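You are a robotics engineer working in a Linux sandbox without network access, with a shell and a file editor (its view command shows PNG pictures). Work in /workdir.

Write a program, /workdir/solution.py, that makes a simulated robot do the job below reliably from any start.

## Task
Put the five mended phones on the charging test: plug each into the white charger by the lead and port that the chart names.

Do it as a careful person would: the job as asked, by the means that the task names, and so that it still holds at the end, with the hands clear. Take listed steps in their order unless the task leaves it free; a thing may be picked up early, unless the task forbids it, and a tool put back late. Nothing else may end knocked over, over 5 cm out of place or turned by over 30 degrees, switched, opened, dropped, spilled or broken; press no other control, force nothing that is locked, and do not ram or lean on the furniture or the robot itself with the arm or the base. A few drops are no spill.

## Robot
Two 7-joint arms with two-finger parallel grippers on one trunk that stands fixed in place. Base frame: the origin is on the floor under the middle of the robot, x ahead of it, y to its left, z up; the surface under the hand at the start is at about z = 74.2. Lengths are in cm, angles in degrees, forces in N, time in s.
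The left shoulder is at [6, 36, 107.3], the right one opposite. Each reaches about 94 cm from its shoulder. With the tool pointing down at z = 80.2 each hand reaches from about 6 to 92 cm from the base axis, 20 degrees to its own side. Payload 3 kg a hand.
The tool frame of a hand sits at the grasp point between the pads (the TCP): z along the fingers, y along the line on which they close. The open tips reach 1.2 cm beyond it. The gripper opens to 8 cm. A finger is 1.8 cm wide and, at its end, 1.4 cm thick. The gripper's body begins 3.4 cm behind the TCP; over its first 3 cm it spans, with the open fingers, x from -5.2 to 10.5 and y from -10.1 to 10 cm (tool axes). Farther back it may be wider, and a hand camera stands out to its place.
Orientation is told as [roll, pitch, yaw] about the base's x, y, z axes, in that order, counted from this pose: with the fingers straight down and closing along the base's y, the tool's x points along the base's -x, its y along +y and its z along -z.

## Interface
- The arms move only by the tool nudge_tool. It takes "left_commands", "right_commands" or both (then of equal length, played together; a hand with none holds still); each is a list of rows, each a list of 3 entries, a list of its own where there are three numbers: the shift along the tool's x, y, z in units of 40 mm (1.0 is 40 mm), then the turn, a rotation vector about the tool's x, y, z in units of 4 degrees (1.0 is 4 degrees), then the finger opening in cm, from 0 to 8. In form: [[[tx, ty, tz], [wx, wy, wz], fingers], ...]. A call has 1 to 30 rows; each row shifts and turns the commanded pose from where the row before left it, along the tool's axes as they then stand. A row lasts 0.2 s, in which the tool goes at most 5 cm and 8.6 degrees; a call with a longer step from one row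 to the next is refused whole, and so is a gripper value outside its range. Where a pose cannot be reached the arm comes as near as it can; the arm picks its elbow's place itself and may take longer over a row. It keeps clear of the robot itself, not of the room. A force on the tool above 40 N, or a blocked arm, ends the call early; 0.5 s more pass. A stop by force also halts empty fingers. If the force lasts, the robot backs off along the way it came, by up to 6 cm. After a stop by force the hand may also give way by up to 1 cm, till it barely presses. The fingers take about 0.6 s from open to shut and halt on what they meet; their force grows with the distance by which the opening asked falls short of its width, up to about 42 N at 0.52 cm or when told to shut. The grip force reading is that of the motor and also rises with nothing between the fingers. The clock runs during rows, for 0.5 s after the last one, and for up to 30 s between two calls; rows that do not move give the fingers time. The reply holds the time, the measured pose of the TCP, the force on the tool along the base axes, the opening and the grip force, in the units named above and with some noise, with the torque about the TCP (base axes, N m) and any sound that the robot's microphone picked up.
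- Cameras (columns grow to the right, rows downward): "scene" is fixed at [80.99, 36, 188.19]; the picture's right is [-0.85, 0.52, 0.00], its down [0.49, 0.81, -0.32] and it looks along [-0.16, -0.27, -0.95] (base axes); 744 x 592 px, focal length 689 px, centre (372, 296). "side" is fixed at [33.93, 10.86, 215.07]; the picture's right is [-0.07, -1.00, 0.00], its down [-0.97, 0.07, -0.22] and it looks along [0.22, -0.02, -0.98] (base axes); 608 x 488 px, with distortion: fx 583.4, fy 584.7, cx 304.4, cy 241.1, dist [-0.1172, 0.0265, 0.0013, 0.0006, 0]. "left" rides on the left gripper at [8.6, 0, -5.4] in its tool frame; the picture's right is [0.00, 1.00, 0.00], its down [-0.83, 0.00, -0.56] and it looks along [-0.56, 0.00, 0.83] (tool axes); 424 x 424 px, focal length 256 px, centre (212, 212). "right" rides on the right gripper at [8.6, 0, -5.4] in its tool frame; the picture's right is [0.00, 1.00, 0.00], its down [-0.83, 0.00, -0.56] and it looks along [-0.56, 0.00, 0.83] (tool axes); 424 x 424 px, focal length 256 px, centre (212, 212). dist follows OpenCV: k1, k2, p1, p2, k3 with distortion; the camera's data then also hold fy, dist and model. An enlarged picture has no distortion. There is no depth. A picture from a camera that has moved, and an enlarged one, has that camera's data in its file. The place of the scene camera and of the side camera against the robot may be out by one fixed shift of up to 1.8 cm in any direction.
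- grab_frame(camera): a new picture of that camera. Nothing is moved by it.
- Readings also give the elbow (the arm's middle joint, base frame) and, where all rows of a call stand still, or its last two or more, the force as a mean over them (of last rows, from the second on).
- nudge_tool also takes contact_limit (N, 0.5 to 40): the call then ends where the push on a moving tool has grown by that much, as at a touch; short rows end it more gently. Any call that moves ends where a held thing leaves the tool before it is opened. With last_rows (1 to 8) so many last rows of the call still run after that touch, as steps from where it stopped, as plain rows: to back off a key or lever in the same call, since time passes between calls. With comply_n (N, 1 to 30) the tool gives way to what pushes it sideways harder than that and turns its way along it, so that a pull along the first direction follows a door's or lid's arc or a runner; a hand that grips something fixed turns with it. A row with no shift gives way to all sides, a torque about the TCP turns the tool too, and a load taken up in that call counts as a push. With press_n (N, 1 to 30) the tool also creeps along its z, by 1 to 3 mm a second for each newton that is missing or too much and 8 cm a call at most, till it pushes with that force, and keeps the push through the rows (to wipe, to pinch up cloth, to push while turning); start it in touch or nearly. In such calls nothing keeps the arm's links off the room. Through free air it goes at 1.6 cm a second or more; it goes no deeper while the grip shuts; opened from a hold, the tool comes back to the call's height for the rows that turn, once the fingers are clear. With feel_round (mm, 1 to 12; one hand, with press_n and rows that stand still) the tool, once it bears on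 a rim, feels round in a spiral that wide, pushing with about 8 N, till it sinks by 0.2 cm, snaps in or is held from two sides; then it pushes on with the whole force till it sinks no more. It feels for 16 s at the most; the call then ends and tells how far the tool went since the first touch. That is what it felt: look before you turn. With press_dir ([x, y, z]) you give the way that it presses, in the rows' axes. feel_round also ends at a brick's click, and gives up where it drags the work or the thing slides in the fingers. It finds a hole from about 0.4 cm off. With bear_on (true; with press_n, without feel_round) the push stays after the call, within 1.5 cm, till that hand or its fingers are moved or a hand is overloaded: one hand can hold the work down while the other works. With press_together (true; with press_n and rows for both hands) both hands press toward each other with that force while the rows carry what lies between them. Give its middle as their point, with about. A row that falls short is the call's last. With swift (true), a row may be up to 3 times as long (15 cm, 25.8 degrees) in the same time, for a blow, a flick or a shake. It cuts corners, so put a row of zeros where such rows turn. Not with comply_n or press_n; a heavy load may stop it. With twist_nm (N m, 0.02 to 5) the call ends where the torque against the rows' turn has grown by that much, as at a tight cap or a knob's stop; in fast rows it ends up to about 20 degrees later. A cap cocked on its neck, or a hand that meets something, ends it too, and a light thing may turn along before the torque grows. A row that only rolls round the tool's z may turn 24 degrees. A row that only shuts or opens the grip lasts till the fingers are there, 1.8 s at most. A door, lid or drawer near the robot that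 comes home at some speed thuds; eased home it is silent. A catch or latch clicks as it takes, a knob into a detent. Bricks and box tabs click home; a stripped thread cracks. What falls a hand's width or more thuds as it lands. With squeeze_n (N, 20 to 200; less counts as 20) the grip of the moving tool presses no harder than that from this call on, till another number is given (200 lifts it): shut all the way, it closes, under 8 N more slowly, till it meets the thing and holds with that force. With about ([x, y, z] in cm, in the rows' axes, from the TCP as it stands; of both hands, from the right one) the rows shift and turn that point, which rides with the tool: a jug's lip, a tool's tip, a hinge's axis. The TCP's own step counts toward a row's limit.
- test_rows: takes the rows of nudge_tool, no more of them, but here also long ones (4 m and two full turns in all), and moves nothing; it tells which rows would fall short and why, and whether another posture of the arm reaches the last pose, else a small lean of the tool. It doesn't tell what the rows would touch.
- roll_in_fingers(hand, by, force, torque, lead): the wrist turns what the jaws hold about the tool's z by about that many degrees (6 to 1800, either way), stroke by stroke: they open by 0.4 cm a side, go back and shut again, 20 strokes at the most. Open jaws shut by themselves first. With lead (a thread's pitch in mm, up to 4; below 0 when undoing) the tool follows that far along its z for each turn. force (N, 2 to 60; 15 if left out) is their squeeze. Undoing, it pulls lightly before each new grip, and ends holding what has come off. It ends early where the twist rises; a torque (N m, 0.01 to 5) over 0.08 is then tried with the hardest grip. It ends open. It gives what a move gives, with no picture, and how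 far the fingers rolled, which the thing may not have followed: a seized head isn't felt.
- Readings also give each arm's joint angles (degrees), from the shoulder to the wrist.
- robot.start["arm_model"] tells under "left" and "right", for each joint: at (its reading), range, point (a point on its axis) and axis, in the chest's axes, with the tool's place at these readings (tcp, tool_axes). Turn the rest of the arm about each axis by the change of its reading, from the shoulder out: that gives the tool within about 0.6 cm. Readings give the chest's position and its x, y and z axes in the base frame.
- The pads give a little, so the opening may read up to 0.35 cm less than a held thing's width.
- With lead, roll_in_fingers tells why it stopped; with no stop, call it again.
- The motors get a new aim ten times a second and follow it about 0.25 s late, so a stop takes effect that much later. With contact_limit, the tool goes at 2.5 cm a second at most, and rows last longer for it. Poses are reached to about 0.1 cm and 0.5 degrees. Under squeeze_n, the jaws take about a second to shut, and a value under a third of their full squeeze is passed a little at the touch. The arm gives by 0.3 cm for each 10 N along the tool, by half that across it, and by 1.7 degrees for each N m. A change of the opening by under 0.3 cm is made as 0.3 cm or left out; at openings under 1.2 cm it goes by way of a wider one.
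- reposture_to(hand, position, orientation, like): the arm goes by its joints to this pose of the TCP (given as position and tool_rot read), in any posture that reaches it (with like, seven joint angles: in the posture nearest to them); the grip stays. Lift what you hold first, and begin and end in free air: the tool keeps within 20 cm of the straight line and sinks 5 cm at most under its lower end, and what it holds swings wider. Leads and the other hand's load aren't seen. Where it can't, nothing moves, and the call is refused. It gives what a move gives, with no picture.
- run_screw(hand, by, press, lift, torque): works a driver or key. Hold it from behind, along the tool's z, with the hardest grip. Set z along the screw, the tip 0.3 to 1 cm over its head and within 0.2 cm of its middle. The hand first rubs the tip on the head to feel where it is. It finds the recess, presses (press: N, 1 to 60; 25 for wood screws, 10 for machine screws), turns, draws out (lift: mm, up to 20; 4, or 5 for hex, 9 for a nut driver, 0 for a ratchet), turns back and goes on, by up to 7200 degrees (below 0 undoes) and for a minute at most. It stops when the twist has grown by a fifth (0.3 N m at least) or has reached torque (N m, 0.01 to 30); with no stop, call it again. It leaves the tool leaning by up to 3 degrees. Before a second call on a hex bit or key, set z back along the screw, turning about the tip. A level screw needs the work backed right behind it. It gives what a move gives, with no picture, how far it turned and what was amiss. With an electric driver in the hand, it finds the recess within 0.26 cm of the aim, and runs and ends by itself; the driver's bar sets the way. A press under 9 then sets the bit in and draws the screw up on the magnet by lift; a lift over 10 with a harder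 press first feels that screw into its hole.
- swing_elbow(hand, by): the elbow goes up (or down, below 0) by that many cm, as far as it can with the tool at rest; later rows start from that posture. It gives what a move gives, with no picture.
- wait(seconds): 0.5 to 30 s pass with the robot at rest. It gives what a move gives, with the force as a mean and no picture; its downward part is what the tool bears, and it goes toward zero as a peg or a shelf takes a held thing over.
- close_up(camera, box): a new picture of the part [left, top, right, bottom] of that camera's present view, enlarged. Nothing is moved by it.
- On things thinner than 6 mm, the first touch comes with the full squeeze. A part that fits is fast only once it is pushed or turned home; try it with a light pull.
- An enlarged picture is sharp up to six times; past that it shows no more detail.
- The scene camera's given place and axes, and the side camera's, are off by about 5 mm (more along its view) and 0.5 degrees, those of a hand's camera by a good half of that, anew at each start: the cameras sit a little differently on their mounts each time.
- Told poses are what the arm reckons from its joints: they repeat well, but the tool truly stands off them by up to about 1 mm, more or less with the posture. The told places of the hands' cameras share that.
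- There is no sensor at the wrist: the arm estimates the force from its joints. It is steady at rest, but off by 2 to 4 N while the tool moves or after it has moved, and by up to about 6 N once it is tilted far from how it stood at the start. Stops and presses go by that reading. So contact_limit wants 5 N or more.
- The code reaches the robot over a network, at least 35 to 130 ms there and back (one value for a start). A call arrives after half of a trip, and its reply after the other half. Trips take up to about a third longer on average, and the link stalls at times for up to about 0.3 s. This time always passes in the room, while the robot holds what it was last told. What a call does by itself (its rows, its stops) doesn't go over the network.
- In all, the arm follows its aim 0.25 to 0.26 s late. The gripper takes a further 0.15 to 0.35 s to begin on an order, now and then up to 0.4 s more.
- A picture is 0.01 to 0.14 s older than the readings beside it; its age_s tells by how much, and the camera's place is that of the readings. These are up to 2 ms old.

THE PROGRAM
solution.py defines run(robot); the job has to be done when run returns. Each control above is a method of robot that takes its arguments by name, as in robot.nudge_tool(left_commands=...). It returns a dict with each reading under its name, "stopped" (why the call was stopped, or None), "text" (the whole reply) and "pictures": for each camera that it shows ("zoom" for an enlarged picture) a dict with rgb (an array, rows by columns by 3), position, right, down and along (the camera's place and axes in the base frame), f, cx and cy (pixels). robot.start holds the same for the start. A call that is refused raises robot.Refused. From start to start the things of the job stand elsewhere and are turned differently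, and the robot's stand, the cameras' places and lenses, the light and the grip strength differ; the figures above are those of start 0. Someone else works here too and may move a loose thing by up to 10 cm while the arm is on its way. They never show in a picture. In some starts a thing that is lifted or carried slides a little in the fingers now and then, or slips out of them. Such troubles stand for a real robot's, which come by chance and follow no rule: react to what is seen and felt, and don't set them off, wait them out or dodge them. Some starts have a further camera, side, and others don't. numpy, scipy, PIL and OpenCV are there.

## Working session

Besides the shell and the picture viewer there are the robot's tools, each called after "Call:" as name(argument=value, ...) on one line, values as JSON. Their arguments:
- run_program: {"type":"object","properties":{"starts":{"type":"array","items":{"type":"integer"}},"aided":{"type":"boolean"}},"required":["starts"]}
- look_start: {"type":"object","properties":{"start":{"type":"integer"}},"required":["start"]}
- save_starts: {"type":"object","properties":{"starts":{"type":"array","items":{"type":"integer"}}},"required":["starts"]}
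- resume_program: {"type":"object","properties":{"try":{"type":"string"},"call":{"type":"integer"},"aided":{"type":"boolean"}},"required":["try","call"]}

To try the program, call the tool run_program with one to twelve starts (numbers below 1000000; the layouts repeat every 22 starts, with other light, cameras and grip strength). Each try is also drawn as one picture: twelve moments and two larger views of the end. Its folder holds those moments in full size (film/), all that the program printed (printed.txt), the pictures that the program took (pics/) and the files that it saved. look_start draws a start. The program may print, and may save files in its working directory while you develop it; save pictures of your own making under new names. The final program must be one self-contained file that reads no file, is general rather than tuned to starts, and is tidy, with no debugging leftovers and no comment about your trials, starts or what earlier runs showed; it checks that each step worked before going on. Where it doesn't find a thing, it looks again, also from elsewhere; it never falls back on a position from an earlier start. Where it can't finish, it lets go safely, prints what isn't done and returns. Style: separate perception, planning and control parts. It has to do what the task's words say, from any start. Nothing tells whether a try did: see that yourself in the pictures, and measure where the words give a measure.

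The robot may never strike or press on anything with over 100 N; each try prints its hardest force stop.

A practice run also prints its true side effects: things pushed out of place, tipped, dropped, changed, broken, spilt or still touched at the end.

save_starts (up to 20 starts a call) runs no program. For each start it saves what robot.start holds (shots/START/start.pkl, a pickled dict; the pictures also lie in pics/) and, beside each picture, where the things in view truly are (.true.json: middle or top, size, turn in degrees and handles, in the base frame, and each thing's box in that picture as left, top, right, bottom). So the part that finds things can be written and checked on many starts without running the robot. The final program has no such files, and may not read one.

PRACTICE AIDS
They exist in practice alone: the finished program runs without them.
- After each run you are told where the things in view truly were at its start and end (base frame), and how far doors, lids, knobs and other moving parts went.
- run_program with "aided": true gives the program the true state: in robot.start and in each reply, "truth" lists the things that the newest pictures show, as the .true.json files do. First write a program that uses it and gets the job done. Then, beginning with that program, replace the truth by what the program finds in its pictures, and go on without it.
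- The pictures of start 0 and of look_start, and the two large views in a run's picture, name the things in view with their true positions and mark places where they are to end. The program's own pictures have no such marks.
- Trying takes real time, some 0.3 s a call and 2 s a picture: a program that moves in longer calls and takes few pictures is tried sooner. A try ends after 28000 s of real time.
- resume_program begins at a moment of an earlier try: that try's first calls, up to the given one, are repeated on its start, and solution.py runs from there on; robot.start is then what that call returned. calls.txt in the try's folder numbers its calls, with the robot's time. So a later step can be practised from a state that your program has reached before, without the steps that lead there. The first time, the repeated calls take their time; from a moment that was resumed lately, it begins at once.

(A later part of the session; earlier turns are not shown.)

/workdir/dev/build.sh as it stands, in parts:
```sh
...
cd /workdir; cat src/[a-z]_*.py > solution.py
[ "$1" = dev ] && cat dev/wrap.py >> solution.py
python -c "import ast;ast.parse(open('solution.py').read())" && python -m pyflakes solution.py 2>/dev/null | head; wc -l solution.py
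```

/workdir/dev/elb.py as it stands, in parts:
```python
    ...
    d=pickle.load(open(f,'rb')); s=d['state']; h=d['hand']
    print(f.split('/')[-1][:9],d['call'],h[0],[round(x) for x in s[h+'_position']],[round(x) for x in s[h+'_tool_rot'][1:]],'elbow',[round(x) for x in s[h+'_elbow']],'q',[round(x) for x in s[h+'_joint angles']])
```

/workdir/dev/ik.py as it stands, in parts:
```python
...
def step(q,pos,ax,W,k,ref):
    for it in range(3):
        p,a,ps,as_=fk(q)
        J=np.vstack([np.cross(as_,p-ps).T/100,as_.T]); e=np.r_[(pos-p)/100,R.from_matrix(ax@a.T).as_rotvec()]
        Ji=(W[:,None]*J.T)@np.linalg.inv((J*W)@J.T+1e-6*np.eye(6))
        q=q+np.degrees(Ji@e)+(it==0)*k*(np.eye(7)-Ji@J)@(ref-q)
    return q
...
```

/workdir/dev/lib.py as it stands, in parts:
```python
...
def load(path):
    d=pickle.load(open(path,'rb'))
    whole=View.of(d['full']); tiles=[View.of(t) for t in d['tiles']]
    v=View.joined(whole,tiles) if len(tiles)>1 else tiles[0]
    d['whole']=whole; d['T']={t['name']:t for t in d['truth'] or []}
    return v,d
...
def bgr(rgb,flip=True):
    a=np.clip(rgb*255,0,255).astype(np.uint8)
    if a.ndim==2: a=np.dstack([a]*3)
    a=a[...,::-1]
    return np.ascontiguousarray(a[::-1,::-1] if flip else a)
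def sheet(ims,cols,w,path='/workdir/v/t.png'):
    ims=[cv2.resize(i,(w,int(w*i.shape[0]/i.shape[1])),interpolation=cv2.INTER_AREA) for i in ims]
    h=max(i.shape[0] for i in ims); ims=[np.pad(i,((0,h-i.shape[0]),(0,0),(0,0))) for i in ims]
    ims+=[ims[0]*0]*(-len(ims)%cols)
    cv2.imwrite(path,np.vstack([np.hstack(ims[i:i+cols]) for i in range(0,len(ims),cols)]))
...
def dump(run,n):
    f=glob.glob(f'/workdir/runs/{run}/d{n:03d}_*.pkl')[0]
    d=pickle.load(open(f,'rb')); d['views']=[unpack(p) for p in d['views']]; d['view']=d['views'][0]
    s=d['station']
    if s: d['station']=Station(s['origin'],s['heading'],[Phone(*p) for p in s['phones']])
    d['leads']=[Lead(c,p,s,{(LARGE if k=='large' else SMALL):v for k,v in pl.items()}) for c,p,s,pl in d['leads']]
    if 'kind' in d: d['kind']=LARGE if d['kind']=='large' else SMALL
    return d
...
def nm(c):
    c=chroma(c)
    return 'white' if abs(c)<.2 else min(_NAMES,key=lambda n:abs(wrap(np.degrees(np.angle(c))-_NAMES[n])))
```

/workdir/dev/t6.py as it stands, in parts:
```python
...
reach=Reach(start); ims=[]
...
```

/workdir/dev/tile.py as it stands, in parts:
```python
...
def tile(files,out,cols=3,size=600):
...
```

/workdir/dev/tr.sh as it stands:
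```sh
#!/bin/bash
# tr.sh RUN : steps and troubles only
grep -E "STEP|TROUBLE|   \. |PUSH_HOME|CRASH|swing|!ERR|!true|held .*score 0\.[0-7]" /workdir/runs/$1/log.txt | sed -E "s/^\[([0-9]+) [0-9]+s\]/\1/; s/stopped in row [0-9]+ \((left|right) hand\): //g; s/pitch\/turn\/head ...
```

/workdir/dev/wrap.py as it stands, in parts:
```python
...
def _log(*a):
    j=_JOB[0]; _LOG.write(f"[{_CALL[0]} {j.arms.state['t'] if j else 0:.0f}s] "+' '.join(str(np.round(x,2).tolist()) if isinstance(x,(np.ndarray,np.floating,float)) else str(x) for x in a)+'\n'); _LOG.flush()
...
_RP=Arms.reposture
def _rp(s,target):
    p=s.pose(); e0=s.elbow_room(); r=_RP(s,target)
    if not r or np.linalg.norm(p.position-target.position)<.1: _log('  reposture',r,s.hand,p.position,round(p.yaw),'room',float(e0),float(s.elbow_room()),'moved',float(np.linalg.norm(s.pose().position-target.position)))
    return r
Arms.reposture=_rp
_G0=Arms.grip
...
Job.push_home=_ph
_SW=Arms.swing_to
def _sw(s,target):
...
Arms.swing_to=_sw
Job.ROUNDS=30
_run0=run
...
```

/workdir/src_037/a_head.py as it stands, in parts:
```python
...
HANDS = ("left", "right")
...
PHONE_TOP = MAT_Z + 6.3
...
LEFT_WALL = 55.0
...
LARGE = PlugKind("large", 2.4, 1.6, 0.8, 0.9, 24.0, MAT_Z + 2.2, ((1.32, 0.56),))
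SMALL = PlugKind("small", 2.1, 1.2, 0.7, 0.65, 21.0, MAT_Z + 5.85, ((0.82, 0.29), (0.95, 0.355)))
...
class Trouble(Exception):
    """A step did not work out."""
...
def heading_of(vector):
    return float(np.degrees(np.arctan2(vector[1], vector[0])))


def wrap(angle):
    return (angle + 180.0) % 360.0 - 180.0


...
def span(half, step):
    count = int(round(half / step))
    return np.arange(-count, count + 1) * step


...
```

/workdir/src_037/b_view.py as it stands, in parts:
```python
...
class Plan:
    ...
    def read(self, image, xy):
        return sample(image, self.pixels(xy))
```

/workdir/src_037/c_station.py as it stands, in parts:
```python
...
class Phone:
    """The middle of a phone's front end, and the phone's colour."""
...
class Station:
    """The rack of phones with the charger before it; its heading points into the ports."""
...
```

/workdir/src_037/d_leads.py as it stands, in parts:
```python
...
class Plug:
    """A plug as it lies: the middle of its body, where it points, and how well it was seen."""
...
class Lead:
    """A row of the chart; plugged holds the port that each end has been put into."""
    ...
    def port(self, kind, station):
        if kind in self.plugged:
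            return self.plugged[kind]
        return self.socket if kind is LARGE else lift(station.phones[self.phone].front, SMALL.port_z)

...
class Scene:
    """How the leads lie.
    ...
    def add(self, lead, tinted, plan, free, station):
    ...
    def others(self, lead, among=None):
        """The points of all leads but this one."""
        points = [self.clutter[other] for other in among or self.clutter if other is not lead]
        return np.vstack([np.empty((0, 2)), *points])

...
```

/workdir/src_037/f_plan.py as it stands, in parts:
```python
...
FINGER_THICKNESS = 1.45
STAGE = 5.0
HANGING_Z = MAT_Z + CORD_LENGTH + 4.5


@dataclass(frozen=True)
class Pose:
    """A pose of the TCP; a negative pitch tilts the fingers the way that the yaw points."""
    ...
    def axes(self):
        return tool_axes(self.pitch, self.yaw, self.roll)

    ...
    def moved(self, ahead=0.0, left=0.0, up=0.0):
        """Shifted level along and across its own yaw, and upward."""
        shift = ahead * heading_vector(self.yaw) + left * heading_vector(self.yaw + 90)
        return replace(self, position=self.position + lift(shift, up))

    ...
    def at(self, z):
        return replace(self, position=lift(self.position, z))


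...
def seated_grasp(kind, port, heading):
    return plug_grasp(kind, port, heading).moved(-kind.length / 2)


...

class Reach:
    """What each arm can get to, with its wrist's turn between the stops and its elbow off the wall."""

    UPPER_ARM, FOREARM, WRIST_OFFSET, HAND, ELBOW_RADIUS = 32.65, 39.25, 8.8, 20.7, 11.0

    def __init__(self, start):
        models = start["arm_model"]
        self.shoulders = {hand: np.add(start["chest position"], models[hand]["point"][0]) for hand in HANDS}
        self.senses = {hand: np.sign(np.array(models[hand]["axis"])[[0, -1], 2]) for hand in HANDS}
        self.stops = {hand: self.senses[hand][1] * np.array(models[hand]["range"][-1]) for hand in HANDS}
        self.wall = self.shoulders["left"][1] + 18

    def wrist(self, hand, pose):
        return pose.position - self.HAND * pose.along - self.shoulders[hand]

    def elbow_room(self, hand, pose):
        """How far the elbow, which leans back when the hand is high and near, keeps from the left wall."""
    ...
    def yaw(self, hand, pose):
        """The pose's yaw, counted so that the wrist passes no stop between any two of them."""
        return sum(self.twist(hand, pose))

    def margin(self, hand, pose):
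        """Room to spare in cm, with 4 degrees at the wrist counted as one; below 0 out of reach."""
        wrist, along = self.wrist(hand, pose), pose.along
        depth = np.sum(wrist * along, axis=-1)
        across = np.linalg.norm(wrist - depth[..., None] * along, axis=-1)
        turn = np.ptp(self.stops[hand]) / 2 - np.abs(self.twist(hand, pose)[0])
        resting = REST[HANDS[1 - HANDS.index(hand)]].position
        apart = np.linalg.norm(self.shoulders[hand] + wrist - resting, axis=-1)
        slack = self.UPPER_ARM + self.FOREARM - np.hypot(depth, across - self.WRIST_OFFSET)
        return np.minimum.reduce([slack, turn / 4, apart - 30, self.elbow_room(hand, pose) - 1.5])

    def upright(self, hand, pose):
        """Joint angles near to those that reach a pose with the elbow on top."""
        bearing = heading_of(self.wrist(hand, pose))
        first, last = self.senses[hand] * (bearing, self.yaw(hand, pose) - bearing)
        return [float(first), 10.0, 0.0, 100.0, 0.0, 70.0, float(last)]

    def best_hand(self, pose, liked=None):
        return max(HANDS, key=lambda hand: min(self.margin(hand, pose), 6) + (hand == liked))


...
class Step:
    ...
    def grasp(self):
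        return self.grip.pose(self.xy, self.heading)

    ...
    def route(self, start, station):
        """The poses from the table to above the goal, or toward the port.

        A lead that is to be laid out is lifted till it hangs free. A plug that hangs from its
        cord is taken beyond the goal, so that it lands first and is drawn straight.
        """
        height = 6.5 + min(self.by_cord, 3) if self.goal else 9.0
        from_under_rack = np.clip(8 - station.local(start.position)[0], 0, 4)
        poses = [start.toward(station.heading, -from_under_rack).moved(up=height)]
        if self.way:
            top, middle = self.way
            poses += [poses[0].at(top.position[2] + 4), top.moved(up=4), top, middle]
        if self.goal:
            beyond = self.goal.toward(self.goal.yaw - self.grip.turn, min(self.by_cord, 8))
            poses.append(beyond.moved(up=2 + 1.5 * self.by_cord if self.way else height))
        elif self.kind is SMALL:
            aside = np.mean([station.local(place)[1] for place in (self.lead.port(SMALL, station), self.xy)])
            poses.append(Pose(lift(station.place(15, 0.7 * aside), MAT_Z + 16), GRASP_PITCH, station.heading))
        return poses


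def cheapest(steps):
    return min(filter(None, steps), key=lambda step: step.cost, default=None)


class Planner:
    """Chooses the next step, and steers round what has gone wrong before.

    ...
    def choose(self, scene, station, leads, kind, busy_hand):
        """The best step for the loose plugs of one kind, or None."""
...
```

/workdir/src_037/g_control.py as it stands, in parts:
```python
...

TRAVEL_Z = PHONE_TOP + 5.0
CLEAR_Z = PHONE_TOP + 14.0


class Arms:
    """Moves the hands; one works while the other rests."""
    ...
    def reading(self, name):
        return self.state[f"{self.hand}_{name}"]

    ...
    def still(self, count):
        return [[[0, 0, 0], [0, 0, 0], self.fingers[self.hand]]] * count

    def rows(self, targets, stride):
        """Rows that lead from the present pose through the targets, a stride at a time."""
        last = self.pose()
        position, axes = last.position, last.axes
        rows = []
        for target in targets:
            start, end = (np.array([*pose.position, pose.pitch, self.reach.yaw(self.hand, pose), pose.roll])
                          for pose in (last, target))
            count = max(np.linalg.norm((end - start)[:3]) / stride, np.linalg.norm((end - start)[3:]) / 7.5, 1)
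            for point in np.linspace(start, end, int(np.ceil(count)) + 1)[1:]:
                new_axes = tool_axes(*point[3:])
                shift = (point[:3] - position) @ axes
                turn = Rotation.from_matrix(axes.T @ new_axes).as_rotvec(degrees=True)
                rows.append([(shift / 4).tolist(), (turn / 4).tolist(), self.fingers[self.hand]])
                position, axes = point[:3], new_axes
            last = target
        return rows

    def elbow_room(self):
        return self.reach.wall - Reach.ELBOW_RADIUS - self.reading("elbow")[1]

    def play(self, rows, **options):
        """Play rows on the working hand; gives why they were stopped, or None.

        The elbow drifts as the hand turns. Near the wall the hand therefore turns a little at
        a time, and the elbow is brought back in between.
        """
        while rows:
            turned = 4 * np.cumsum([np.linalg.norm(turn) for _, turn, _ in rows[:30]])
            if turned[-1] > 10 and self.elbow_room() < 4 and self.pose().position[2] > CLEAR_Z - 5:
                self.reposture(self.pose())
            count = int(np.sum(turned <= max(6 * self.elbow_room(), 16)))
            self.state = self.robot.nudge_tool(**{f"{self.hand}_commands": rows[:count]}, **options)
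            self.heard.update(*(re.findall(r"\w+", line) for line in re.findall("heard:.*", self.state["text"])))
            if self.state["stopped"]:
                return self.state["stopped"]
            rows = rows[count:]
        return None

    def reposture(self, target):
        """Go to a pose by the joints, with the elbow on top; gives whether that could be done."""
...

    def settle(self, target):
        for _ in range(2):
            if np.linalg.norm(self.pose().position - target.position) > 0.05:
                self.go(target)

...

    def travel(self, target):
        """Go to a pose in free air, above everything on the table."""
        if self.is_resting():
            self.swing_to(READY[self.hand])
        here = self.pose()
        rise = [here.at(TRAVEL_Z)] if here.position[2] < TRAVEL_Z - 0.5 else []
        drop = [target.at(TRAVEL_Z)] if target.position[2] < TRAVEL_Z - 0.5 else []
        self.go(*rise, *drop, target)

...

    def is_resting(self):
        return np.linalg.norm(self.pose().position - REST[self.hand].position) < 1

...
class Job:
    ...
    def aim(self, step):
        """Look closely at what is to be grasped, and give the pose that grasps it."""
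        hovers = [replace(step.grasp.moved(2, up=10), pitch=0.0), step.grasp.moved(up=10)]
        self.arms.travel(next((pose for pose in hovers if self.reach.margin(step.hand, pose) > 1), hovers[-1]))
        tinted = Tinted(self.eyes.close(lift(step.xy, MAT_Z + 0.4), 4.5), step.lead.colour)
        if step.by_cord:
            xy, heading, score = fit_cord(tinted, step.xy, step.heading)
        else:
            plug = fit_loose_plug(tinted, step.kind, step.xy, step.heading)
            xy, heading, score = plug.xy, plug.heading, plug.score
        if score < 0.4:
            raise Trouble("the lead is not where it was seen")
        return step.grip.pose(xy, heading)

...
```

```bash
cd /workdir; grep -h "swing.*leant" runs/037*/log.txt | cut -c1-150 | head -3; python - <<'E'
p='src/f_plan.py'; s=open(p).read()
s=s.replace('''class Reach:
    """What each arm''','''class Linkage:
    """The joints of one arm. Postures are rows of seven angles, and many are worked at once."""

    def __init__(self, model, chest):
        self.zero, self.stops, self.lines = (np.array(model[name], float) for name in ("at", "range", "axis"))
        self.points, self.tcp = (np.add(model[name], chest) for name in ("point", "tcp"))
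        self.tool = np.transpose(model["tool_axes"])

    def place(self, postures):
        """The points and the axes of the joints, the TCP, and the tool's axes."""
        turn, shift = np.tile(np.eye(3), (len(postures), 1, 1)), 0
        points, lines = [], []
        for point, line, angles in zip(self.points, self.lines, (postures - self.zero).T):
            points.append(turn @ point + shift)
            lines.append(turn @ line)
            turn = turn @ Rotation.from_rotvec(np.outer(angles, line), degrees=True).as_matrix()
            shift = points[-1] - turn @ point
        return np.stack(points, axis=1), np.stack(lines, axis=1), turn @ self.tcp + shift, turn @ self.tool

    def follow(self, postures, path):
        """The postures at each pose of a path; like the robot, it moves the joints as little as it can."""
        trail = [postures]
        for pose in path:
            points, lines, tcp, tool = self.place(trail[-1])
            rates = np.concatenate([np.cross(lines, tcp[:, None] - points) / 100, lines], axis=2)
            turn = Rotation.from_matrix(pose.axes @ tool.transpose(0, 2, 1)).as_rotvec()
            miss = np.hstack([(pose.position - tcp) / 100, turn])[..., None]
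            steps = rates @ np.linalg.solve(rates.transpose(0, 2, 1) @ rates + 1e-4 * np.eye(6), miss)
            trail.append(trail[-1] + np.clip(np.degrees(steps[..., 0]), -20, 20))
        return np.array(trail)

    def elbows(self, trail):
        return self.place(trail.reshape(-1, 7))[0][:, 3].reshape(*trail.shape[:-1], 3)

    def slack(self, trail):
        """How many degrees the joint that is nearest to a stop has left."""
        return np.minimum(trail - self.stops[:, 0], self.stops[:, 1] - trail).min(axis=-1)


class Reach:
    """What each arm''')
s=s.replace('''32.65, 39.25, 8.8, 20.7, 11.0''','''32.65, 39.25, 8.8, 20.7, 12.5''')
s=s.replace('''        models = start["arm_model"]
        self.shoulders = {hand: np.add(start["chest position"], models[hand]["point"][0]) for hand in HANDS}
        self.senses = {hand: np.sign(np.array(models[hand]["axis"])[[0, -1], 2]) for hand in HANDS}
        self.stops = {hand: self.senses[hand][1] * np.array(models[hand]["range"][-1]) for hand in HANDS}
''','''        self.arms = {hand: Linkage(start["arm_model"][hand], start["chest position"]) for hand in HANDS}
        self.shoulders = {hand: arm.points[0] for hand, arm in self.arms.items()}
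        self.senses = {hand: np.sign(arm.lines[[0, 2, 6], 2]) for hand, arm in self.arms.items()}
        self.stops = {hand: self.senses[hand][2] * arm.stops[6] for hand, arm in self.arms.items()}
''')
s=s.replace("self.elbow_room(hand, pose) - 1.5])","self.elbow_room(hand, pose) + 2])")
a=s.index('    def upright(self, hand, pose):'); b=s.index('    def best_hand(')
s=s[:a]+'''    def path(self, hand, poses, stride):
        """The way from the first pose through the others, a stride at a time."""
        corners = np.array([[*pose.position, pose.pitch, self.yaw(hand, pose), pose.roll] for pose in poses])
        path = []
        for start, end in zip(corners, corners[1:]):
            count = max(np.linalg.norm((end - start)[:3]) / stride, np.linalg.norm((end - start)[3:]) / 7.5, 1)
            path += [Pose(point[:3], *point[3:]) for point in np.linspace(start, end, int(np.ceil(count)) + 1)[1:]]
        return path

    def trail(self, hand, postures, poses):
        return self.arms[hand].follow(np.atleast_2d(postures), self.path(hand, poses, 3.0))

    def wall_room(self, hand, trail):
        """How far the elbow keeps from the wall all along each trail of postures."""
        return self.wall - self.ELBOW_RADIUS - self.arms[hand].elbows(trail)[..., 1].max(axis=0)

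    def strain(self, hand, trail):
        """How near each trail of postures comes to the wall and to the joints' stops; 0 if it keeps well off."""
        slack = self.arms[hand].slack(trail).min(axis=0)
        return 2 * np.maximum(4 - self.wall_room(hand, trail), 0) + np.maximum(12 - slack, 0) / 3

    def best_posture(self, hand, now, poses):
        """The posture to take up at the first pose, coming from the present one, to go on through the others."""
        arm, bearing = self.arms[hand], heading_of(self.wrist(hand, poses[0]))
        turns = [(bearing - swivel, swivel, self.yaw(hand, poses[0]) - bearing) for swivel in span(100, 10)]
        seeds = np.tile([0, 10, 0, 100, 0, 70, 0.0], (len(turns), 1))
        seeds[:, [0, 2, 6]] = self.senses[hand] * turns
        postures = arm.follow(seeds, poses[:1] * 20)[-1]
        trail = self.trail(hand, postures, poses)
        cost = self.strain(hand, trail) + 0.7 * self.strain(hand, np.linspace(now, postures, 12)[1:])
        cost += 0.01 * np.linalg.norm(postures - now, axis=1) + 0.02 * np.abs(trail[..., 2]).mean(axis=0)
        cost += 9 * np.linalg.norm(arm.place(postures)[2] - poses[0].position, axis=1)
        return postures[np.argmin(cost - 0.25 * arm.elbows(trail)[..., 2].mean(axis=0))]

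'''+s[b:]
s=s.replace('''def cheapest(steps):''','''def cheapest(steps):''')
s=s.replace('''        return poses


def cheapest''','''        return poses

    def course(self, station):
        """All that the hand goes through, from the grasp to above where it lets go."""
        end = self.goal or seated_grasp(self.kind, self.lead.port(self.kind, station), station.heading)
        return [self.grasp, *self.route(self.grasp, station), end, end.at(CLEAR_Z)]


def cheapest''')
s=s.replace('''STAGE = 5.0
''','''STAGE = 5.0
TRAVEL_Z = PHONE_TOP + 5.0
CLEAR_Z = PHONE_TOP + 14.0
''')
open(p,'w').write(s)

p='src/g_control.py'; s=open(p).read()
s=s.replace('''TRAVEL_Z = PHONE_TOP + 5.0
CLEAR_Z = PHONE_TOP + 14.0


''','''
''').replace("control\n\n\nclass","control\n\nclass")
a=s.index('    def rows(self, targets, stride):'); b=s.index('    def settle(self, target):')
s=s[:a]+'''    def rows(self, targets, stride):
        """Rows that lead from the present pose through the targets, a stride at a time."""
        path = [self.pose(), *self.reach.path(self.hand, [self.pose(), *targets], stride)]
        rows = []
        for before, after in zip(path, path[1:]):
            shift = (after.position - before.position) @ before.axes
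            turn = Rotation.from_matrix(before.axes.T @ after.axes).as_rotvec(degrees=True)
            rows.append([(shift / 4).tolist(), (turn / 4).tolist(), self.fingers[self.hand]])
        return rows

    def play(self, rows, **options):
        """Play rows on the working hand; gives why they were stopped, or None."""
        for first in range(0, len(rows), 30):
            self.state = self.robot.nudge_tool(**{f"{self.hand}_commands": rows[first:first + 30]}, **options)
            self.heard.update(*(re.findall(r"\\w+", line) for line in re.findall("heard:.*", self.state["text"])))
            if self.state["stopped"]:
                return self.state["stopped"]
        return None

    def reposture(self, target, onward):
        """Go to a pose by the joints, in the best posture for what follows; gives whether that could be done."""
        posture = self.reach.best_posture(self.hand, self.reading("joint angles"), [target, *onward])
        turn = Rotation.from_euler("yxz", [target.pitch, target.roll, target.yaw], True).as_euler("xyz", True)
        try:
            self.state = self.robot.reposture_to(hand=self.hand, position=target.position.tolist(),
                                                 orientation=turn.tolist(), like=posture.tolist())
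        except self.robot.Refused:
            return False
        return True

    def foresee(self, targets):
        """The postures that the arm would pass on its way through the targets."""
        return self.reach.trail(self.hand, self.reading("joint angles"), [self.pose(), *targets])

    def meets_wall(self, targets):
        trail = self.foresee(targets)
        return self.reach.wall_room(self.hand, trail)[0] < min(self.reach.wall_room(self.hand, trail[:1])[0] - 0.3, 0)

    def go(self, *targets, stride=4.0, **options):
        if self.meets_wall(targets) and self.pose().position[2] > CLEAR_Z - 5:
            self.reposture(self.pose(), targets)
        if self.meets_wall(targets):
            raise Trouble("the elbow would meet the wall")
        stopped = self.play(self.rows(targets, stride) + self.still(1), **options)
        if stopped:
            raise Trouble(f"a move was stopped: {stopped}")
        pose, target = self.pose(), targets[-1]
        if np.linalg.norm(pose.position - target.position) > 0.7 or abs(wrap(pose.yaw - target.yaw)) > 4:
            raise Trouble("the hand fell short of a pose")

'''+s[b:]
a=s.index('    def travel(self, target):'); b=s.index('    def is_resting(self):')
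s=s[:a]+'''    def travel(self, target, onward=()):
        """Go to a pose above everything on the table, in a posture that suits the poses to follow."""
        way = [pose.at(max(pose.position[2], TRAVEL_Z)) for pose in (self.pose(), target)]
        if self.is_resting() or self.reach.strain(self.hand, self.foresee([*way, target, *onward]))[0] > 0:
            self.swing_to(target.at(max(target.position[2], CLEAR_Z)), [target, *onward])
            way = []
        self.go(*way, target)

    def swing_to(self, target, onward=()):
        """Go to a high pose by the joints if the arm can."""
        if self.pose().position[2] < CLEAR_Z - 0.5:
            self.go(self.pose().at(CLEAR_Z))
        if not self.reposture(target, onward):
            self.go(target)

'''+s[b:]
s=s.replace('''        self.arms.travel(next((pose for pose in hovers if self.reach.margin(step.hand, pose) > 1), hovers[-1]))
''','''        hover = next((pose for pose in hovers if self.reach.margin(step.hand, pose) > 1), hovers[-1])
        self.arms.travel(hover, step.course(self.station))
''')
open(p,'w').write(s)
p='dev/wrap.py'; s=open(p).read()
a=s.index('def _rp(s,target):'); b=s.index('Arms.reposture=_rp')
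s=s[:a]+'''def _rp(s,target,onward):
    p=s.pose(); want=s.reach.best_posture(s.hand,s.reading('joint angles'),[target,*onward]); r=_RP(s,target,onward); q=np.array(s.reading('joint angles')); t=s.foresee(list(onward))
    ex=[l[:150] for l in s.state['text'].split('\\n') if 'leant' in l or 'heard' in l]; st=float(s.reach.strain(s.hand,t)[0])
    if not r or np.linalg.norm(p.position-target.position)<.1 or np.abs(q-want).max()>8 or st>3 or ex or s.state['stopped']: _log('  swing',r,s.hand,target.position.round(),round(target.yaw),q.round(),'off',round(np.abs(q-want).max()),'strain',st,'room',float(s.reach.wall_room(s.hand,t)[0]),ex,s.state['stopped'] or '')
    return r
'''+s[b:]
a=s.index('_SW=Arms.swing_to'); b=s.index('Job.ROUNDS=30')
s=s[:a]+s[b:]
open(p,'w').write(s)
E
cat dev/t6.py dev/lib.py
```

```text
exec(open('/workdir/dev/lib.py').read())
# planner on dumps: t6.py run n n n
start=pickle.load(open(sorted(glob.glob('/workdir/shots/*/start.pkl'))[0],'rb'))
reach=Reach(start); ims=[]
COL={'green':(0,255,0),'red':(0,0,255),'yellow':(0,255,255),'blue':(255,128,0),'white':(255,0,255)}
for a in sys.argv[1:]:
    run,n=a.split(':'); d=dump(run,int(n)); view,station,leads=d['view'],d['station'],d['leads']
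    t=time.time(); sc=Scene(view,station,leads); t1=time.time()
    kind=LARGE if any(LARGE not in l.plugged for l in leads) else SMALL
    pl=Planner(reach); step=pl.choose(sc,station,leads,kind,d['hand']); t2=time.time()
    def show(s): return s and f"{nm(s.lead.colour)} {s.hand[0]} c{s.cost:.1f} cord{s.by_cord} p{s.grip.pitch:.0f} t{s.grip.turn:.0f} "+(f"goal {station.local(s.goal.position).round(0)} {wrap(s.goal.yaw):.0f}" if s.goal else 'IN')
    print(a,f'{t1-t:.1f}s {t2-t1:.1f}s ->',show(step))
    for l in leads:
        if kind not in l.plugged:
            di=cheapest(pl.plug_ins(l,kind)); print('    ',nm(l.colour),'burden %.1f rank %.1f'%(sc.burden(l,kind),pl.rank(l,kind)),'curl',pl.curls[l],show(di),'|',show(cheapest(pl.shifts(l,kind))))
    corners = station.place(np.array([48, 48, -4, -4]), np.array([-40, 40, -40, 40]))
    plan = Plan(view, MAT_Z + 0.5, corners.min(axis=0), corners.max(axis=0), 10); im=bgr(plan.rgb,False)
    P=lambda xy:tuple(map(int,plan.pixels(xy)))
    for (l,k),p in sc.plugs.items(): cv2.arrowedLine(im,P(p.xy),P(p.ahead(3)),COL[nm(l.colour)],1)
    for (l,k),h in sc.hidden.items():
        if k is kind:
            for r in h: cv2.circle(im,P(r),2,COL[nm(l.colour)],-1)
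    if step:
        cv2.circle(im,P(step.xy),10,(0,128,255),2)
        if step.goal: cv2.arrowedLine(im,P(step.goal.position),P(step.goal.position[:2]+4*heading_vector(step.goal.yaw-step.grip.turn)),(0,128,255),3)
        if step.way:
            pts=[q.position for q in step.way]+[step.goal.position if step.goal else step.lead.socket-(3,0,0)]
            for u,v in zip(pts,pts[1:]): cv2.arrowedLine(im,P(u),P(v),(255,255,0),2,tipLength=.1)
    ims.append(np.ascontiguousarray(im[::-1,::-1]))
sheet(ims,3,620)
import glob,pickle,sys,time
exec(''.join(open(f).read() for f in sorted(glob.glob('/workdir/'+__import__('os').environ.get('SRC','src')+'/[a-z]_*.py'))))
def load(path):
    d=pickle.load(open(path,'rb'))
    whole=View.of(d['full']); tiles=[View.of(t) for t in d['tiles']]
    v=View.joined(whole,tiles) if len(tiles)>1 else tiles[0]
    d['whole']=whole; d['T']={t['name']:t for t in d['truth'] or []}
    return v,d
S17=[23,25,27,30,34,39,41,42]
def bgr(rgb,flip=True):
    a=np.clip(rgb*255,0,255).astype(np.uint8)
    if a.ndim==2: a=np.dstack([a]*3)
    a=a[...,::-1]
    return np.ascontiguousarray(a[::-1,::-1] if flip else a)
def sheet(ims,cols,w,path='/workdir/v/t.png'):
    ims=[cv2.resize(i,(w,int(w*i.shape[0]/i.shape[1])),interpolation=cv2.INTER_AREA) for i in ims]
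    h=max(i.shape[0] for i in ims); ims=[np.pad(i,((0,h-i.shape[0]),(0,0),(0,0))) for i in ims]
    ims+=[ims[0]*0]*(-len(ims)%cols)
    cv2.imwrite(path,np.vstack([np.hstack(ims[i:i+cols]) for i in range(0,len(ims),cols)]))
def unpack(p):
    rgb=cv2.imdecode(p['png'],cv2.IMREAD_COLOR).astype(np.float32)/255*p['k']
    return View(rgb,p['position'],p['axes'],p['focal'],p['centre'])
def dump(run,n):
    f=glob.glob(f'/workdir/runs/{run}/d{n:03d}_*.pkl')[0]
    d=pickle.load(open(f,'rb')); d['views']=[unpack(p) for p in d['views']]; d['view']=d['views'][0]
    s=d['station']
    if s: d['station']=Station(s['origin'],s['heading'],[Phone(*p) for p in s['phones']])
    d['leads']=[Lead(c,p,s,{(LARGE if k=='large' else SMALL):v for k,v in pl.items()}) for c,p,s,pl in d['leads']]
    if 'kind' in d: d['kind']=LARGE if d['kind']=='large' else SMALL
    return d
_NAMES={'green':131,'red':1,'yellow':49,'blue':-137}
def nm(c):
    c=chroma(c)
    return 'white' if abs(c)<.2 else min(_NAMES,key=lambda n:abs(wrap(np.degrees(np.angle(c))-_NAMES[n])))
```

```bash
cd /workdir; cat >> dev/lib.py <<'E'
def scene_of(run,n):
    import os
    f=f'/workdir/runs/{run}/c{n:03d}.pkl'
    if not os.path.exists(f):
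        d=dump(run,n); sc=Scene(d['view'],d['station'],d['leads'])
        ix={l:i for i,l in enumerate(d['leads'])}
        K=lambda D:{(ix[l],k.name):v for (l,k),v in D.items()}
        pickle.dump(({k:(p.xy,p.heading,p.score,p.on_edge) for k,p in K(sc.plugs).items()},K(sc.cords),K(sc.hidden),{ix[l]:v for l,v in sc.clutter.items()}),open(f,'wb'))
    d=pickle.load(open(glob.glob(f'/workdir/runs/{run}/d{n:03d}_*.pkl')[0],'rb')); s=d['station']
    d['station']=Station(s['origin'],s['heading'],[Phone(*p) for p in s['phones']])
    L=d['leads']=[Lead(c,p,s,{(LARGE if k=='large' else SMALL):v for k,v in pl.items()}) for c,p,s,pl in d['leads']]
    a,b,c,e=pickle.load(open(f,'rb')); kk={'large':LARGE,'small':SMALL}; sc=Scene.__new__(Scene)
    U=lambda D:{(L[i],kk[k]):v for (i,k),v in D.items()}
    sc.plugs={k:Plug(k[1],*v) for k,v in U(a).items()}; sc.cords=U(b); sc.hidden=U(c); sc.clutter={L[i]:v for i,v in e.items()}
    return sc,d
def scenes(pattern):
    return [(f.split('/')[-2],int(f.split('/')[-1][1:4])) for f in sorted(glob.glob(f'/workdir/runs/{pattern}/d*_scene.pkl'))]
E
cat > dev/t14.py <<'E'
exec(open('/workdir/dev/lib.py').read())
# posture check: t14.py GLOB
start=pickle.load(open(sorted(glob.glob('/workdir/shots/*/start.pkl'))[0],'rb')); reach=Reach(start); N=0; T=[]
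for run,n in scenes(sys.argv[1]):
    sc,d=scene_of(run,n); station,leads=d['station'],d['leads']; reach.wall=station.place(0.0,LEFT_WALL)[1]
    kind=LARGE if any(LARGE not in l.plugged for l in leads) else SMALL
    step=Planner(reach).choose(sc,station,leads,kind,d['hand'])
    if not step: print(run,n,'none'); continue
    h=step.hand; hovers=[replace(step.grasp.moved(2,up=10),pitch=0.0),step.grasp.moved(up=10)]
    hover=next((p for p in hovers if reach.margin(h,p)>1),hovers[-1]); poses=[hover.at(CLEAR_Z),hover,*step.course(station)]
    t=time.time(); now=np.array(d['state'][h+'_joint angles']); q=reach.best_posture(h,now,poses); T.append(time.time()-t); tr=reach.trail(h,q,poses); N+=1
    room=reach.wall_room(h,tr)[0]; sl=reach.arms[h].slack(tr).min(); r2=reach.wall_room(h,np.linspace(now,q[None],12))[0]; el=reach.arms[h].elbows(tr)[:,0]
    if min(room,r2)<2 or sl<6 or abs(el[:,1]).min()<12: print(run[-2:],n,h,nm(step.lead.colour),step.grasp.position.round(),round(wrap(step.grasp.yaw)),q.round(),'room %.1f swing %.1f slack %.0f inner %.0f'%(room,r2,sl,abs(el[:,1]).min()))
print(N,np.mean(T))
E
export OMP_NUM_THREADS=1; (timeout 560 python dev/t14.py '037_start6[679]' > /tmp/a.txt 2>&1; timeout 300 python dev/t14.py '037_start8[01]' >> /tmp/a.txt 2>&1) & timeout 560 python dev/t14.py '037_start7?' > /tmp/b.txt 2>&1; wait; cat /tmp/a.txt /tmp/b.txt
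```

```text
66 25 right red [49. 21. 76.] 98 [ 61.  40.  -9.  78.   7.  62. -47.] room 62.8 swing 64.6 slack 47 inner 12
69 19 left red [38.  6. 75.] -62 [  8.  -5.  36. 145.   5.  40. -22.] room 3.9 swing 11.2 slack 1 inner 27
69 41 right green [41. 17. 76.] 51 [ 48.  26.   9. 102.  -5.  52.   8.] room 56.1 swing 61.3 slack -0 inner 14
69 54 right green [31.  5. 76.] 143 [ 50.  -0.  11. 140.   0.  41. -82.] room 53.6 swing 70.4 slack 32 inner 12
46 0.03277259805928106
80 3 right yellow [55.  2. 76.] 16 [ 29.  23.   9. 106.  -5.  51.  25.] room 58.4 swing 71.5 slack 34 inner 12
29 0.03025394472582587
77 25 right blue [ 56. -15.  76.] -2 [ 12.  12.  10. 123.  -3.  45.  26.] room 49.4 swing 69.3 slack 32 inner 8
037_start77 86 none
037_start77 87 none
73 0.03085770998915581
```

```bash
cd /workdir; for s in 73 77; do echo == $s; dev/tr.sh 037_start$s | grep -v -E "swing|leant" | tail -22; grep "port d" runs/037_start$s/log.txt | tail -12 | cut -c1-100; done
```

```text
== 73
156 STEP bLr cost 17.1 at [12.9,-11.9] pth -15 0 86  way [([16,-21],115),([22,-9],75)]
195 STEP rLl cost 32.2 cord 2 at [30.9,12.1] pth 0 0 -61 goal ([19.7,15],0) way [([31,27],-120),([37,15],-60)]
205 TROUBLE the arm was blocked (forearm on something outside); 
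226 STEP gLl cost 32.6 cord 2 at [5.7,24.4] pth -15 0 -92 goal ([20,15],0) way [([21,29],-162),([34,25],-102)]
261 STEP gLl cost 18.1 at [15.5,15.7] pth -15 0 15  way [([16,23],-118),([23,11],-73)]
304 STEP rLr cost 50.5 cord 3 at [32.9,11.9] pth -15 180 -48 goal ([20.4,-30],0) way [([38,-16],-90),([38,-30],-45)]
338 STEP rLr cost 22.2 at [15.5,-29.8] pth -15 0 16  way [([34,2],-46),([24,-7],-16)]
389 STEP rSr cost 0 at [33.9,8.2] pth -15 0 126  
430 TROUBLE the port does not show
440    . r {} [42.3,6.4,94.4] [0.4,-14.9,125.2] F [1.1,0.1,-1.1] 3.7 [heard: thud]
452 STEP rSr cost 3 at [23.0,17.3] pth -15 0 85  
482 TROUBLE the port does not show
504 STEP bSr cost 10.4 at [14.2,-21] pth -15 0 -62  
540 STEP wSr cost 3 at [22.2,-21.8] pth -15 0 -86  
575 STEP rSr cost 18 at [22.8,17.6] pth -15 0 81  
603 TROUBLE the port does not show
625 STEP gSl cost 0.4 at [12.9,20.7] pth -15 0 41  
662 STEP ySl cost 15.6 at [29.9,-11.2] pth -15 0 -133  
701 STEP rSr cost 13.4 at [21.2,11.7] pth -15 0 124  
709 STEP UNKINK ([36.1,4.2],150,11.3)
729 STEP rSl cost 12.4 at [31.9,3.5] pth -15 0 -162  
762 TROUBLE the port does not show
[589 1214s]   port d058 [76.05, 6.55, 80.64] moved [0.25, 0.04, 0.59] score 0.44999998807907104
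[595 1224s]   port d059 [75.95, 7.12, 80.71] moved [0.15, 0.61, 0.66] score 0.5199999809265137
[597 1226s]   port d060 [76.0, 7.1, 80.67] moved [0.2, 0.59, 0.62] score 0.5600000023841858
[603 1235s]   port d061 [76.1, 6.61, 80.65] moved [0.3, 0.1, 0.6] score 0.49000000953674316
[603 1235s] TROUBLE the port does not show
[641 1308s]   port d064 [76.09, 14.02, 80.13] moved [0.35, 0.01, 0.08] score 0.9800000190734863
[678 1376s]   port d068 [76.02, -1.17, 80.13] moved [0.15, -0.18, 0.08] score 0.9800000190734863
[748 1500s]   port d074 [75.86, 6.44, 80.75] moved [0.05, -0.07, 0.7] score 0.41999998688697815
[754 1510s]   port d075 [76.05, 6.96, 80.72] moved [0.25, 0.45, 0.67] score 0.5099999904632568
[756 1511s]   port d076 [75.95, 6.91, 80.78] moved [0.15, 0.4, 0.73] score 0.5400000214576721
[762 1520s]   port d077 [76.11, 6.41, 80.73] moved [0.3, -0.1, 0.68] score 0.5
[762 1520s] TROUBLE the port does not show
== 77
451 STEP bSr cost 4.4 at [35.3,-10.8] pth -15 0 -137  
520 TROUBLE the port does not show
543 STEP bSr cost 19 at [35.1,-10.9] pth -15 0 -157  
549 STEP UNKINK ([35.6,6.7],-175,19.5)
569 STEP bSr cost 18.1 cord 4 at [31.1,4.7] pth -15 180 -178 goal ([14.6,-20.3],-71) 
596 STEP rSr cost 2.4 at [28.0,13.8] pth -15 0 105  
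632 STEP ySl cost 0.4 at [28.8,-10.5] pth -15 0 -111  
672 STEP wSl cost 5.9 at [22.8,-18.9] pth -15 0 -76  
708 SCENE d068 bS(14,-25,-99|0.6) !ERR 1.2 3
708 STEP bSr cost 33 cord 3 at [13.5,-20.0] pth -15 180 -74 goal ([23.3,18.8],150) 
737 STEP bSr cost 10 at [27.2,22.5] pth -15 0 118  
765 TROUBLE the port does not show
787 STEP bSr cost 6 at [27.8,18.6] pth -15 0 67  
819 TROUBLE the port does not show
841 STEP bSr cost 39.9 cord 8 at [26,9.0] pth -15 180 159 goal ([13.7,-18.6],-77) 
850    . r {cl: 8.0} [62.3,-23.0,84.8] [0.1,-14.9,88.4] F [0.4,3.7,-1.1] 0.1 [contact; ]
850 TROUBLE contact; 
872 SCENE d086 bS(-) !true [24.7 -1.8] z110.6 t57
885 SCENE d087 bS(-) !true [ 49.4 -44.2] z136.1 t45
898 SCENE d088 bS(5,-14,-6|0.8) !ERR 22.4 10
898 STEP bSr cost 81.5 cord 2 at [8.5,-14.0] pth 0 0 11 goal ([12.4,-24.1],-77) 
900 TROUBLE the lead is not where it was seen
[751 1613s]   port d072 [74.33, -16.17, 80.27] moved [-1.6, -0.15, 0.22] score 0.009999999776482582
[757 1624s]   port d073 [73.98, -16.08, 80.29] moved [-1.95, -0.07, 0.24] score 0.1899999976158142
[763 1633s]   port d074 [75.12, -15.32, 79.93] moved [-0.8, 0.69, -0.12] score 0.15000000596046448
[765 1635s]   port d075 [78.03, -16.58, 79.5] moved [2.1, -0.56, -0.55] score 0.15000000596046448
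[765 1635s] TROUBLE the port does not show
[801 1717s]   port d078 [74.53, -16.71, 80.12] moved [-1.4, -0.69, 0.07] score 0.009999999776482582
[803 1719s]   port d079 [73.77, -15.41, 80.44] moved [-2.15, 0.61, 0.39] score 0.009999999776482582
[809 1729s]   port d080 [76.98, -16.83, 79.37] moved [1.05, -0.81, -0.68] score 0.019999999552965164
[811 1731s]   port d081 [76.92, -15.61, 79.64] moved [1.0, 0.41, -0.41] score 0.029999999329447746
[817 1741s]   port d082 [74.68, -16.64, 79.96] moved [-1.25, -0.63, -0.09] score 0.00999999977648258
[819 1742s]   port d083 [75.22, -15.47, 80.13] moved [-0.7, 0.55, 0.08] score 0.0
[819 1742s] TROUBLE the port does not show
```

```bash
cd /workdir; cat src/e_close.py
```

```text
def port_outline(size, gap):
    """Pairs of points just inside and outside of a port's opening, as (left, up)."""
    wide, high = np.array(size) / 2
    pairs = []
    for side in (-1, 1):
        pairs += [((c, side * (high - gap)), (c, side * (high + gap)))
                  for c in np.linspace(-0.85, 0.85, 8) * wide]
        pairs += [((side * (wide - gap), h), (side * (wide + gap), h))
                  for h in np.linspace(-0.6, 0.6, 5) * high]
    return np.array(pairs).transpose(1, 0, 2)


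def fit_port(views, kind, near, heading):
    """The middle of a port, and the fit in the poorest view; its distance needs two views."""
    depth = len(views) > 1
    walls = [log_grey(view.smooth) + 1.5 * np.abs(view.colour) for view in views]
    axes = Rotation.from_euler("z", heading, degrees=True).as_matrix().T
    sight = (near - views[0].position) @ axes.T
    ways = np.array([sight / sight[0] @ axes, axes[1], axes[2]])

    def match(size, gap):
        inside, outside = port_outline(size, gap) @ axes[1:]

        def score(shifts):
            middles = (near + shifts @ ways)[:, None]
            return np.array([np.tanh(3 * (sample(wall, view.pixels(middles + outside))
                                          - sample(wall, view.pixels(middles + inside)))).mean(axis=1)
                             for view, wall in zip(views, walls)])
        return score

    fits = []
    for size in kind.ports:
        rough, fine = match(size, 0.09), match(size, 0.035)
        shift, _ = climb(lambda s: rough(s).sum(axis=0), np.zeros(3),
                         [[(2.0 * depth, 0.25), (0.8, 0.08), (0.72, 0.08)]])
        shift, _ = climb(lambda s: fine(s).sum(axis=0), shift,
                         [[(0.4 * depth, 0.05), (0.1, 0.02), (0.1, 0.02)], [(0, 1), (0.02, 0.01), (0.02, 0.01)]])
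        fits.append((near + shift @ ways, fine(shift[None]).min()))
    return max(fits, key=lambda fit: fit[1])


def fit_held_plug(views, kind, usual, level):
    """The middle of the plug between the fingers, the pitch and roll that would level it, and the fit.

    The views are in the tool's frame, with different things behind the plug, so that only its
    own edges show in all of them. usual is its expected middle; level has its expected axes as rows.
    """
    long, wide, high = kind.length / 2, kind.width / 2, kind.height / 2
    beside_cord = np.outer([-1, 1], np.linspace(0.34, wide - 0.18, 4)).ravel()
    flanks = np.repeat([-wide, wide], 4)
    edges = np.array([np.column_stack(np.broadcast_arrays(*edge)) for edge in (
        (long - 0.05, np.linspace(0.25 - wide, wide - 0.25, 8), high),
        (-long, beside_cord, high - 0.03), (-long, beside_cord, -high),
        (-long, flanks, np.tile(np.linspace(0.18 - high, high - 0.18, 4), 2)))])
    across = np.zeros(edges.shape)
    across[:3, :, 2], across[3, :, 1] = 0.028, 0.028
    sight = (usual - views[0].position) @ level.T * (1, 0, 1)
    sight /= np.linalg.norm(sight)
    ways = np.array([sight, (-sight[2], 0, sight[0]), (0, 1, 0)])
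    images = [np.log(blur(view.rgb, 1.5) + 0.08) for view in views]

    def sharpness(poses):
        turns = Rotation.from_euler("yx", poses[:, 3:], degrees=True).as_matrix()[:, None]
        sides = [usual + ((poses[:, :3] @ ways)[:, None, None] + (edges + gap) @ turns) @ level
                 for gap in (across, -across)]
        steps = [np.abs(np.subtract(*(sample(image, view.pixels(side)) for side in sides))).sum(axis=-1)
                 for view, image in zip(views, images)]
        return np.tanh(5 * np.min(steps, axis=0)).mean(axis=2)

    def merit(poses):
        unusual = np.sum((poses / (0.3, 0.5, 0.3, 9, 12)) ** 2, axis=1)
        return sharpness(poses) @ (0.3, 0.25, 0.3, 0.15) - 0.07 * np.sqrt(1 + 4 * unusual)

    stages = [[(0.75, 0.25), (0.81, 0.03), (0, 1), (27, 1.5), (0, 1)],
              [(0.2, 0.05), (0.03, 0.01), (0.12, 0.03), (1.5, 0.5), (4, 2)]]
    fits = []
    for roll in sorted(span(28, 7), key=abs):
        fits.append(climb(merit, [0, 0, 0, 0, roll], stages))
        if fits[0][1] > 0.8:
            break
    pose, _ = max(fits, key=lambda fit: fit[1])
    return usual + pose[:2] @ ways[:2] @ level, pose[3:], sharpness(pose[None])[0, :3].mean()


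def find_gap(view, station, lead, kind):
    """The plug at a port and how far it stands out of it; None if no plug shows there."""
    port, ahead = lead.plugged[kind], heading_vector(station.heading)
    face = port[:2]
    if kind is SMALL:
        face = find_phone_front(view, station.phones[lead.phone].colour, face, station.heading)
    if face is None:
        return None
    plug = fit_plug(Tinted(view, lead.colour), kind, face - (kind.length / 2 + 0.2) * ahead,
                    port[2] - kind.height / 2, 0.55, station.heading, 0)
    return (plug, (face - plug.xy) @ ahead - kind.length / 2) if plug.score > 0.35 else None
```

```bash
cd /workdir; cat > dev/pv.py <<'E'
exec(open('/workdir/dev/lib.py').read())
# pv.py cols width run:n[:i] ... all views of dumps
ims=[]
for a in sys.argv[3:]:
    run,n,*k=a.split(':'); d=dump(run,int(n))
    for i,v in enumerate(d['views']):
        if k and i!=int(k[0]): continue
        im=cv2.resize(bgr(v.rgb/max(v.rgb.max(),.01)),(400,400),interpolation=cv2.INTER_AREA); cv2.putText(im,f'{run[-2:]}:{n}',(5,20),0,.6,(0,255,255),2); ims.append(im)
sheet(ims,int(sys.argv[1]),int(sys.argv[2]))
E
grep "port d" runs/037_start73/log.txt | sed -n '6,14p' | cut -c1-100; grep "port d" runs/037_start77/log.txt | sed -n '7,12p' | cut -c1-100; python dev/pv.py 4 330 037_start73:58 037_start73:77 037_start77:72 037_start77:79
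```

```text
[403 872s]   port d036 [76.15, 6.64, 80.02] moved [0.35, 0.13, -0.03] score 0.9900000095367432
[418 900s]   port d038 [75.75, 6.6, 80.74] moved [-0.05, 0.09, 0.69] score 0.44999998807907104
[424 910s]   port d039 [77.4, 6.58, 80.34] moved [1.6, 0.07, 0.29] score 0.5699999928474426
[430 920s]   port d040 [76.15, 6.57, 80.63] moved [0.35, 0.06, 0.58] score 0.5
[430 920s] TROUBLE the port does not show
[466 994s]   port d043 [75.9, 6.61, 80.7] moved [0.1, 0.1, 0.65] score 0.4399999976158142
[472 1004s]   port d044 [75.95, 7.11, 80.69] moved [0.15, 0.6, 0.64] score 0.5299999713897705
[474 1006s]   port d045 [75.9, 7.11, 80.73] moved [0.1, 0.6, 0.68] score 0.5600000023841858
[480 1015s]   port d046 [76.25, 7.17, 80.58] moved [0.45, 0.66, 0.53] score 0.5199999809265137
[469 1050s]   port d042 [76.13, -16.03, 80.0] moved [0.2, -0.01, -0.05] score 0.9900000095367432
[485 1082s]   port d044 [77.43, -16.05, 80.4] moved [1.5, -0.04, 0.35] score 0.6100000143051147
[502 1118s]   port d046 [74.28, -16.63, 80.11] moved [-1.65, -0.61, 0.06] score 0.009999999776482582
[504 1119s]   port d047 [74.62, -15.32, 80.29] moved [-1.3, 0.69, 0.24] score 0.009999999776482582
[510 1130s]   port d048 [74.28, -16.63, 80.2] moved [-1.65, -0.61, 0.15] score 0.009999999776482582
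[512 1132s]   port d049 [74.72, -15.16, 80.33] moved [-1.2, 0.86, 0.28] score 0.009999999776482582
```

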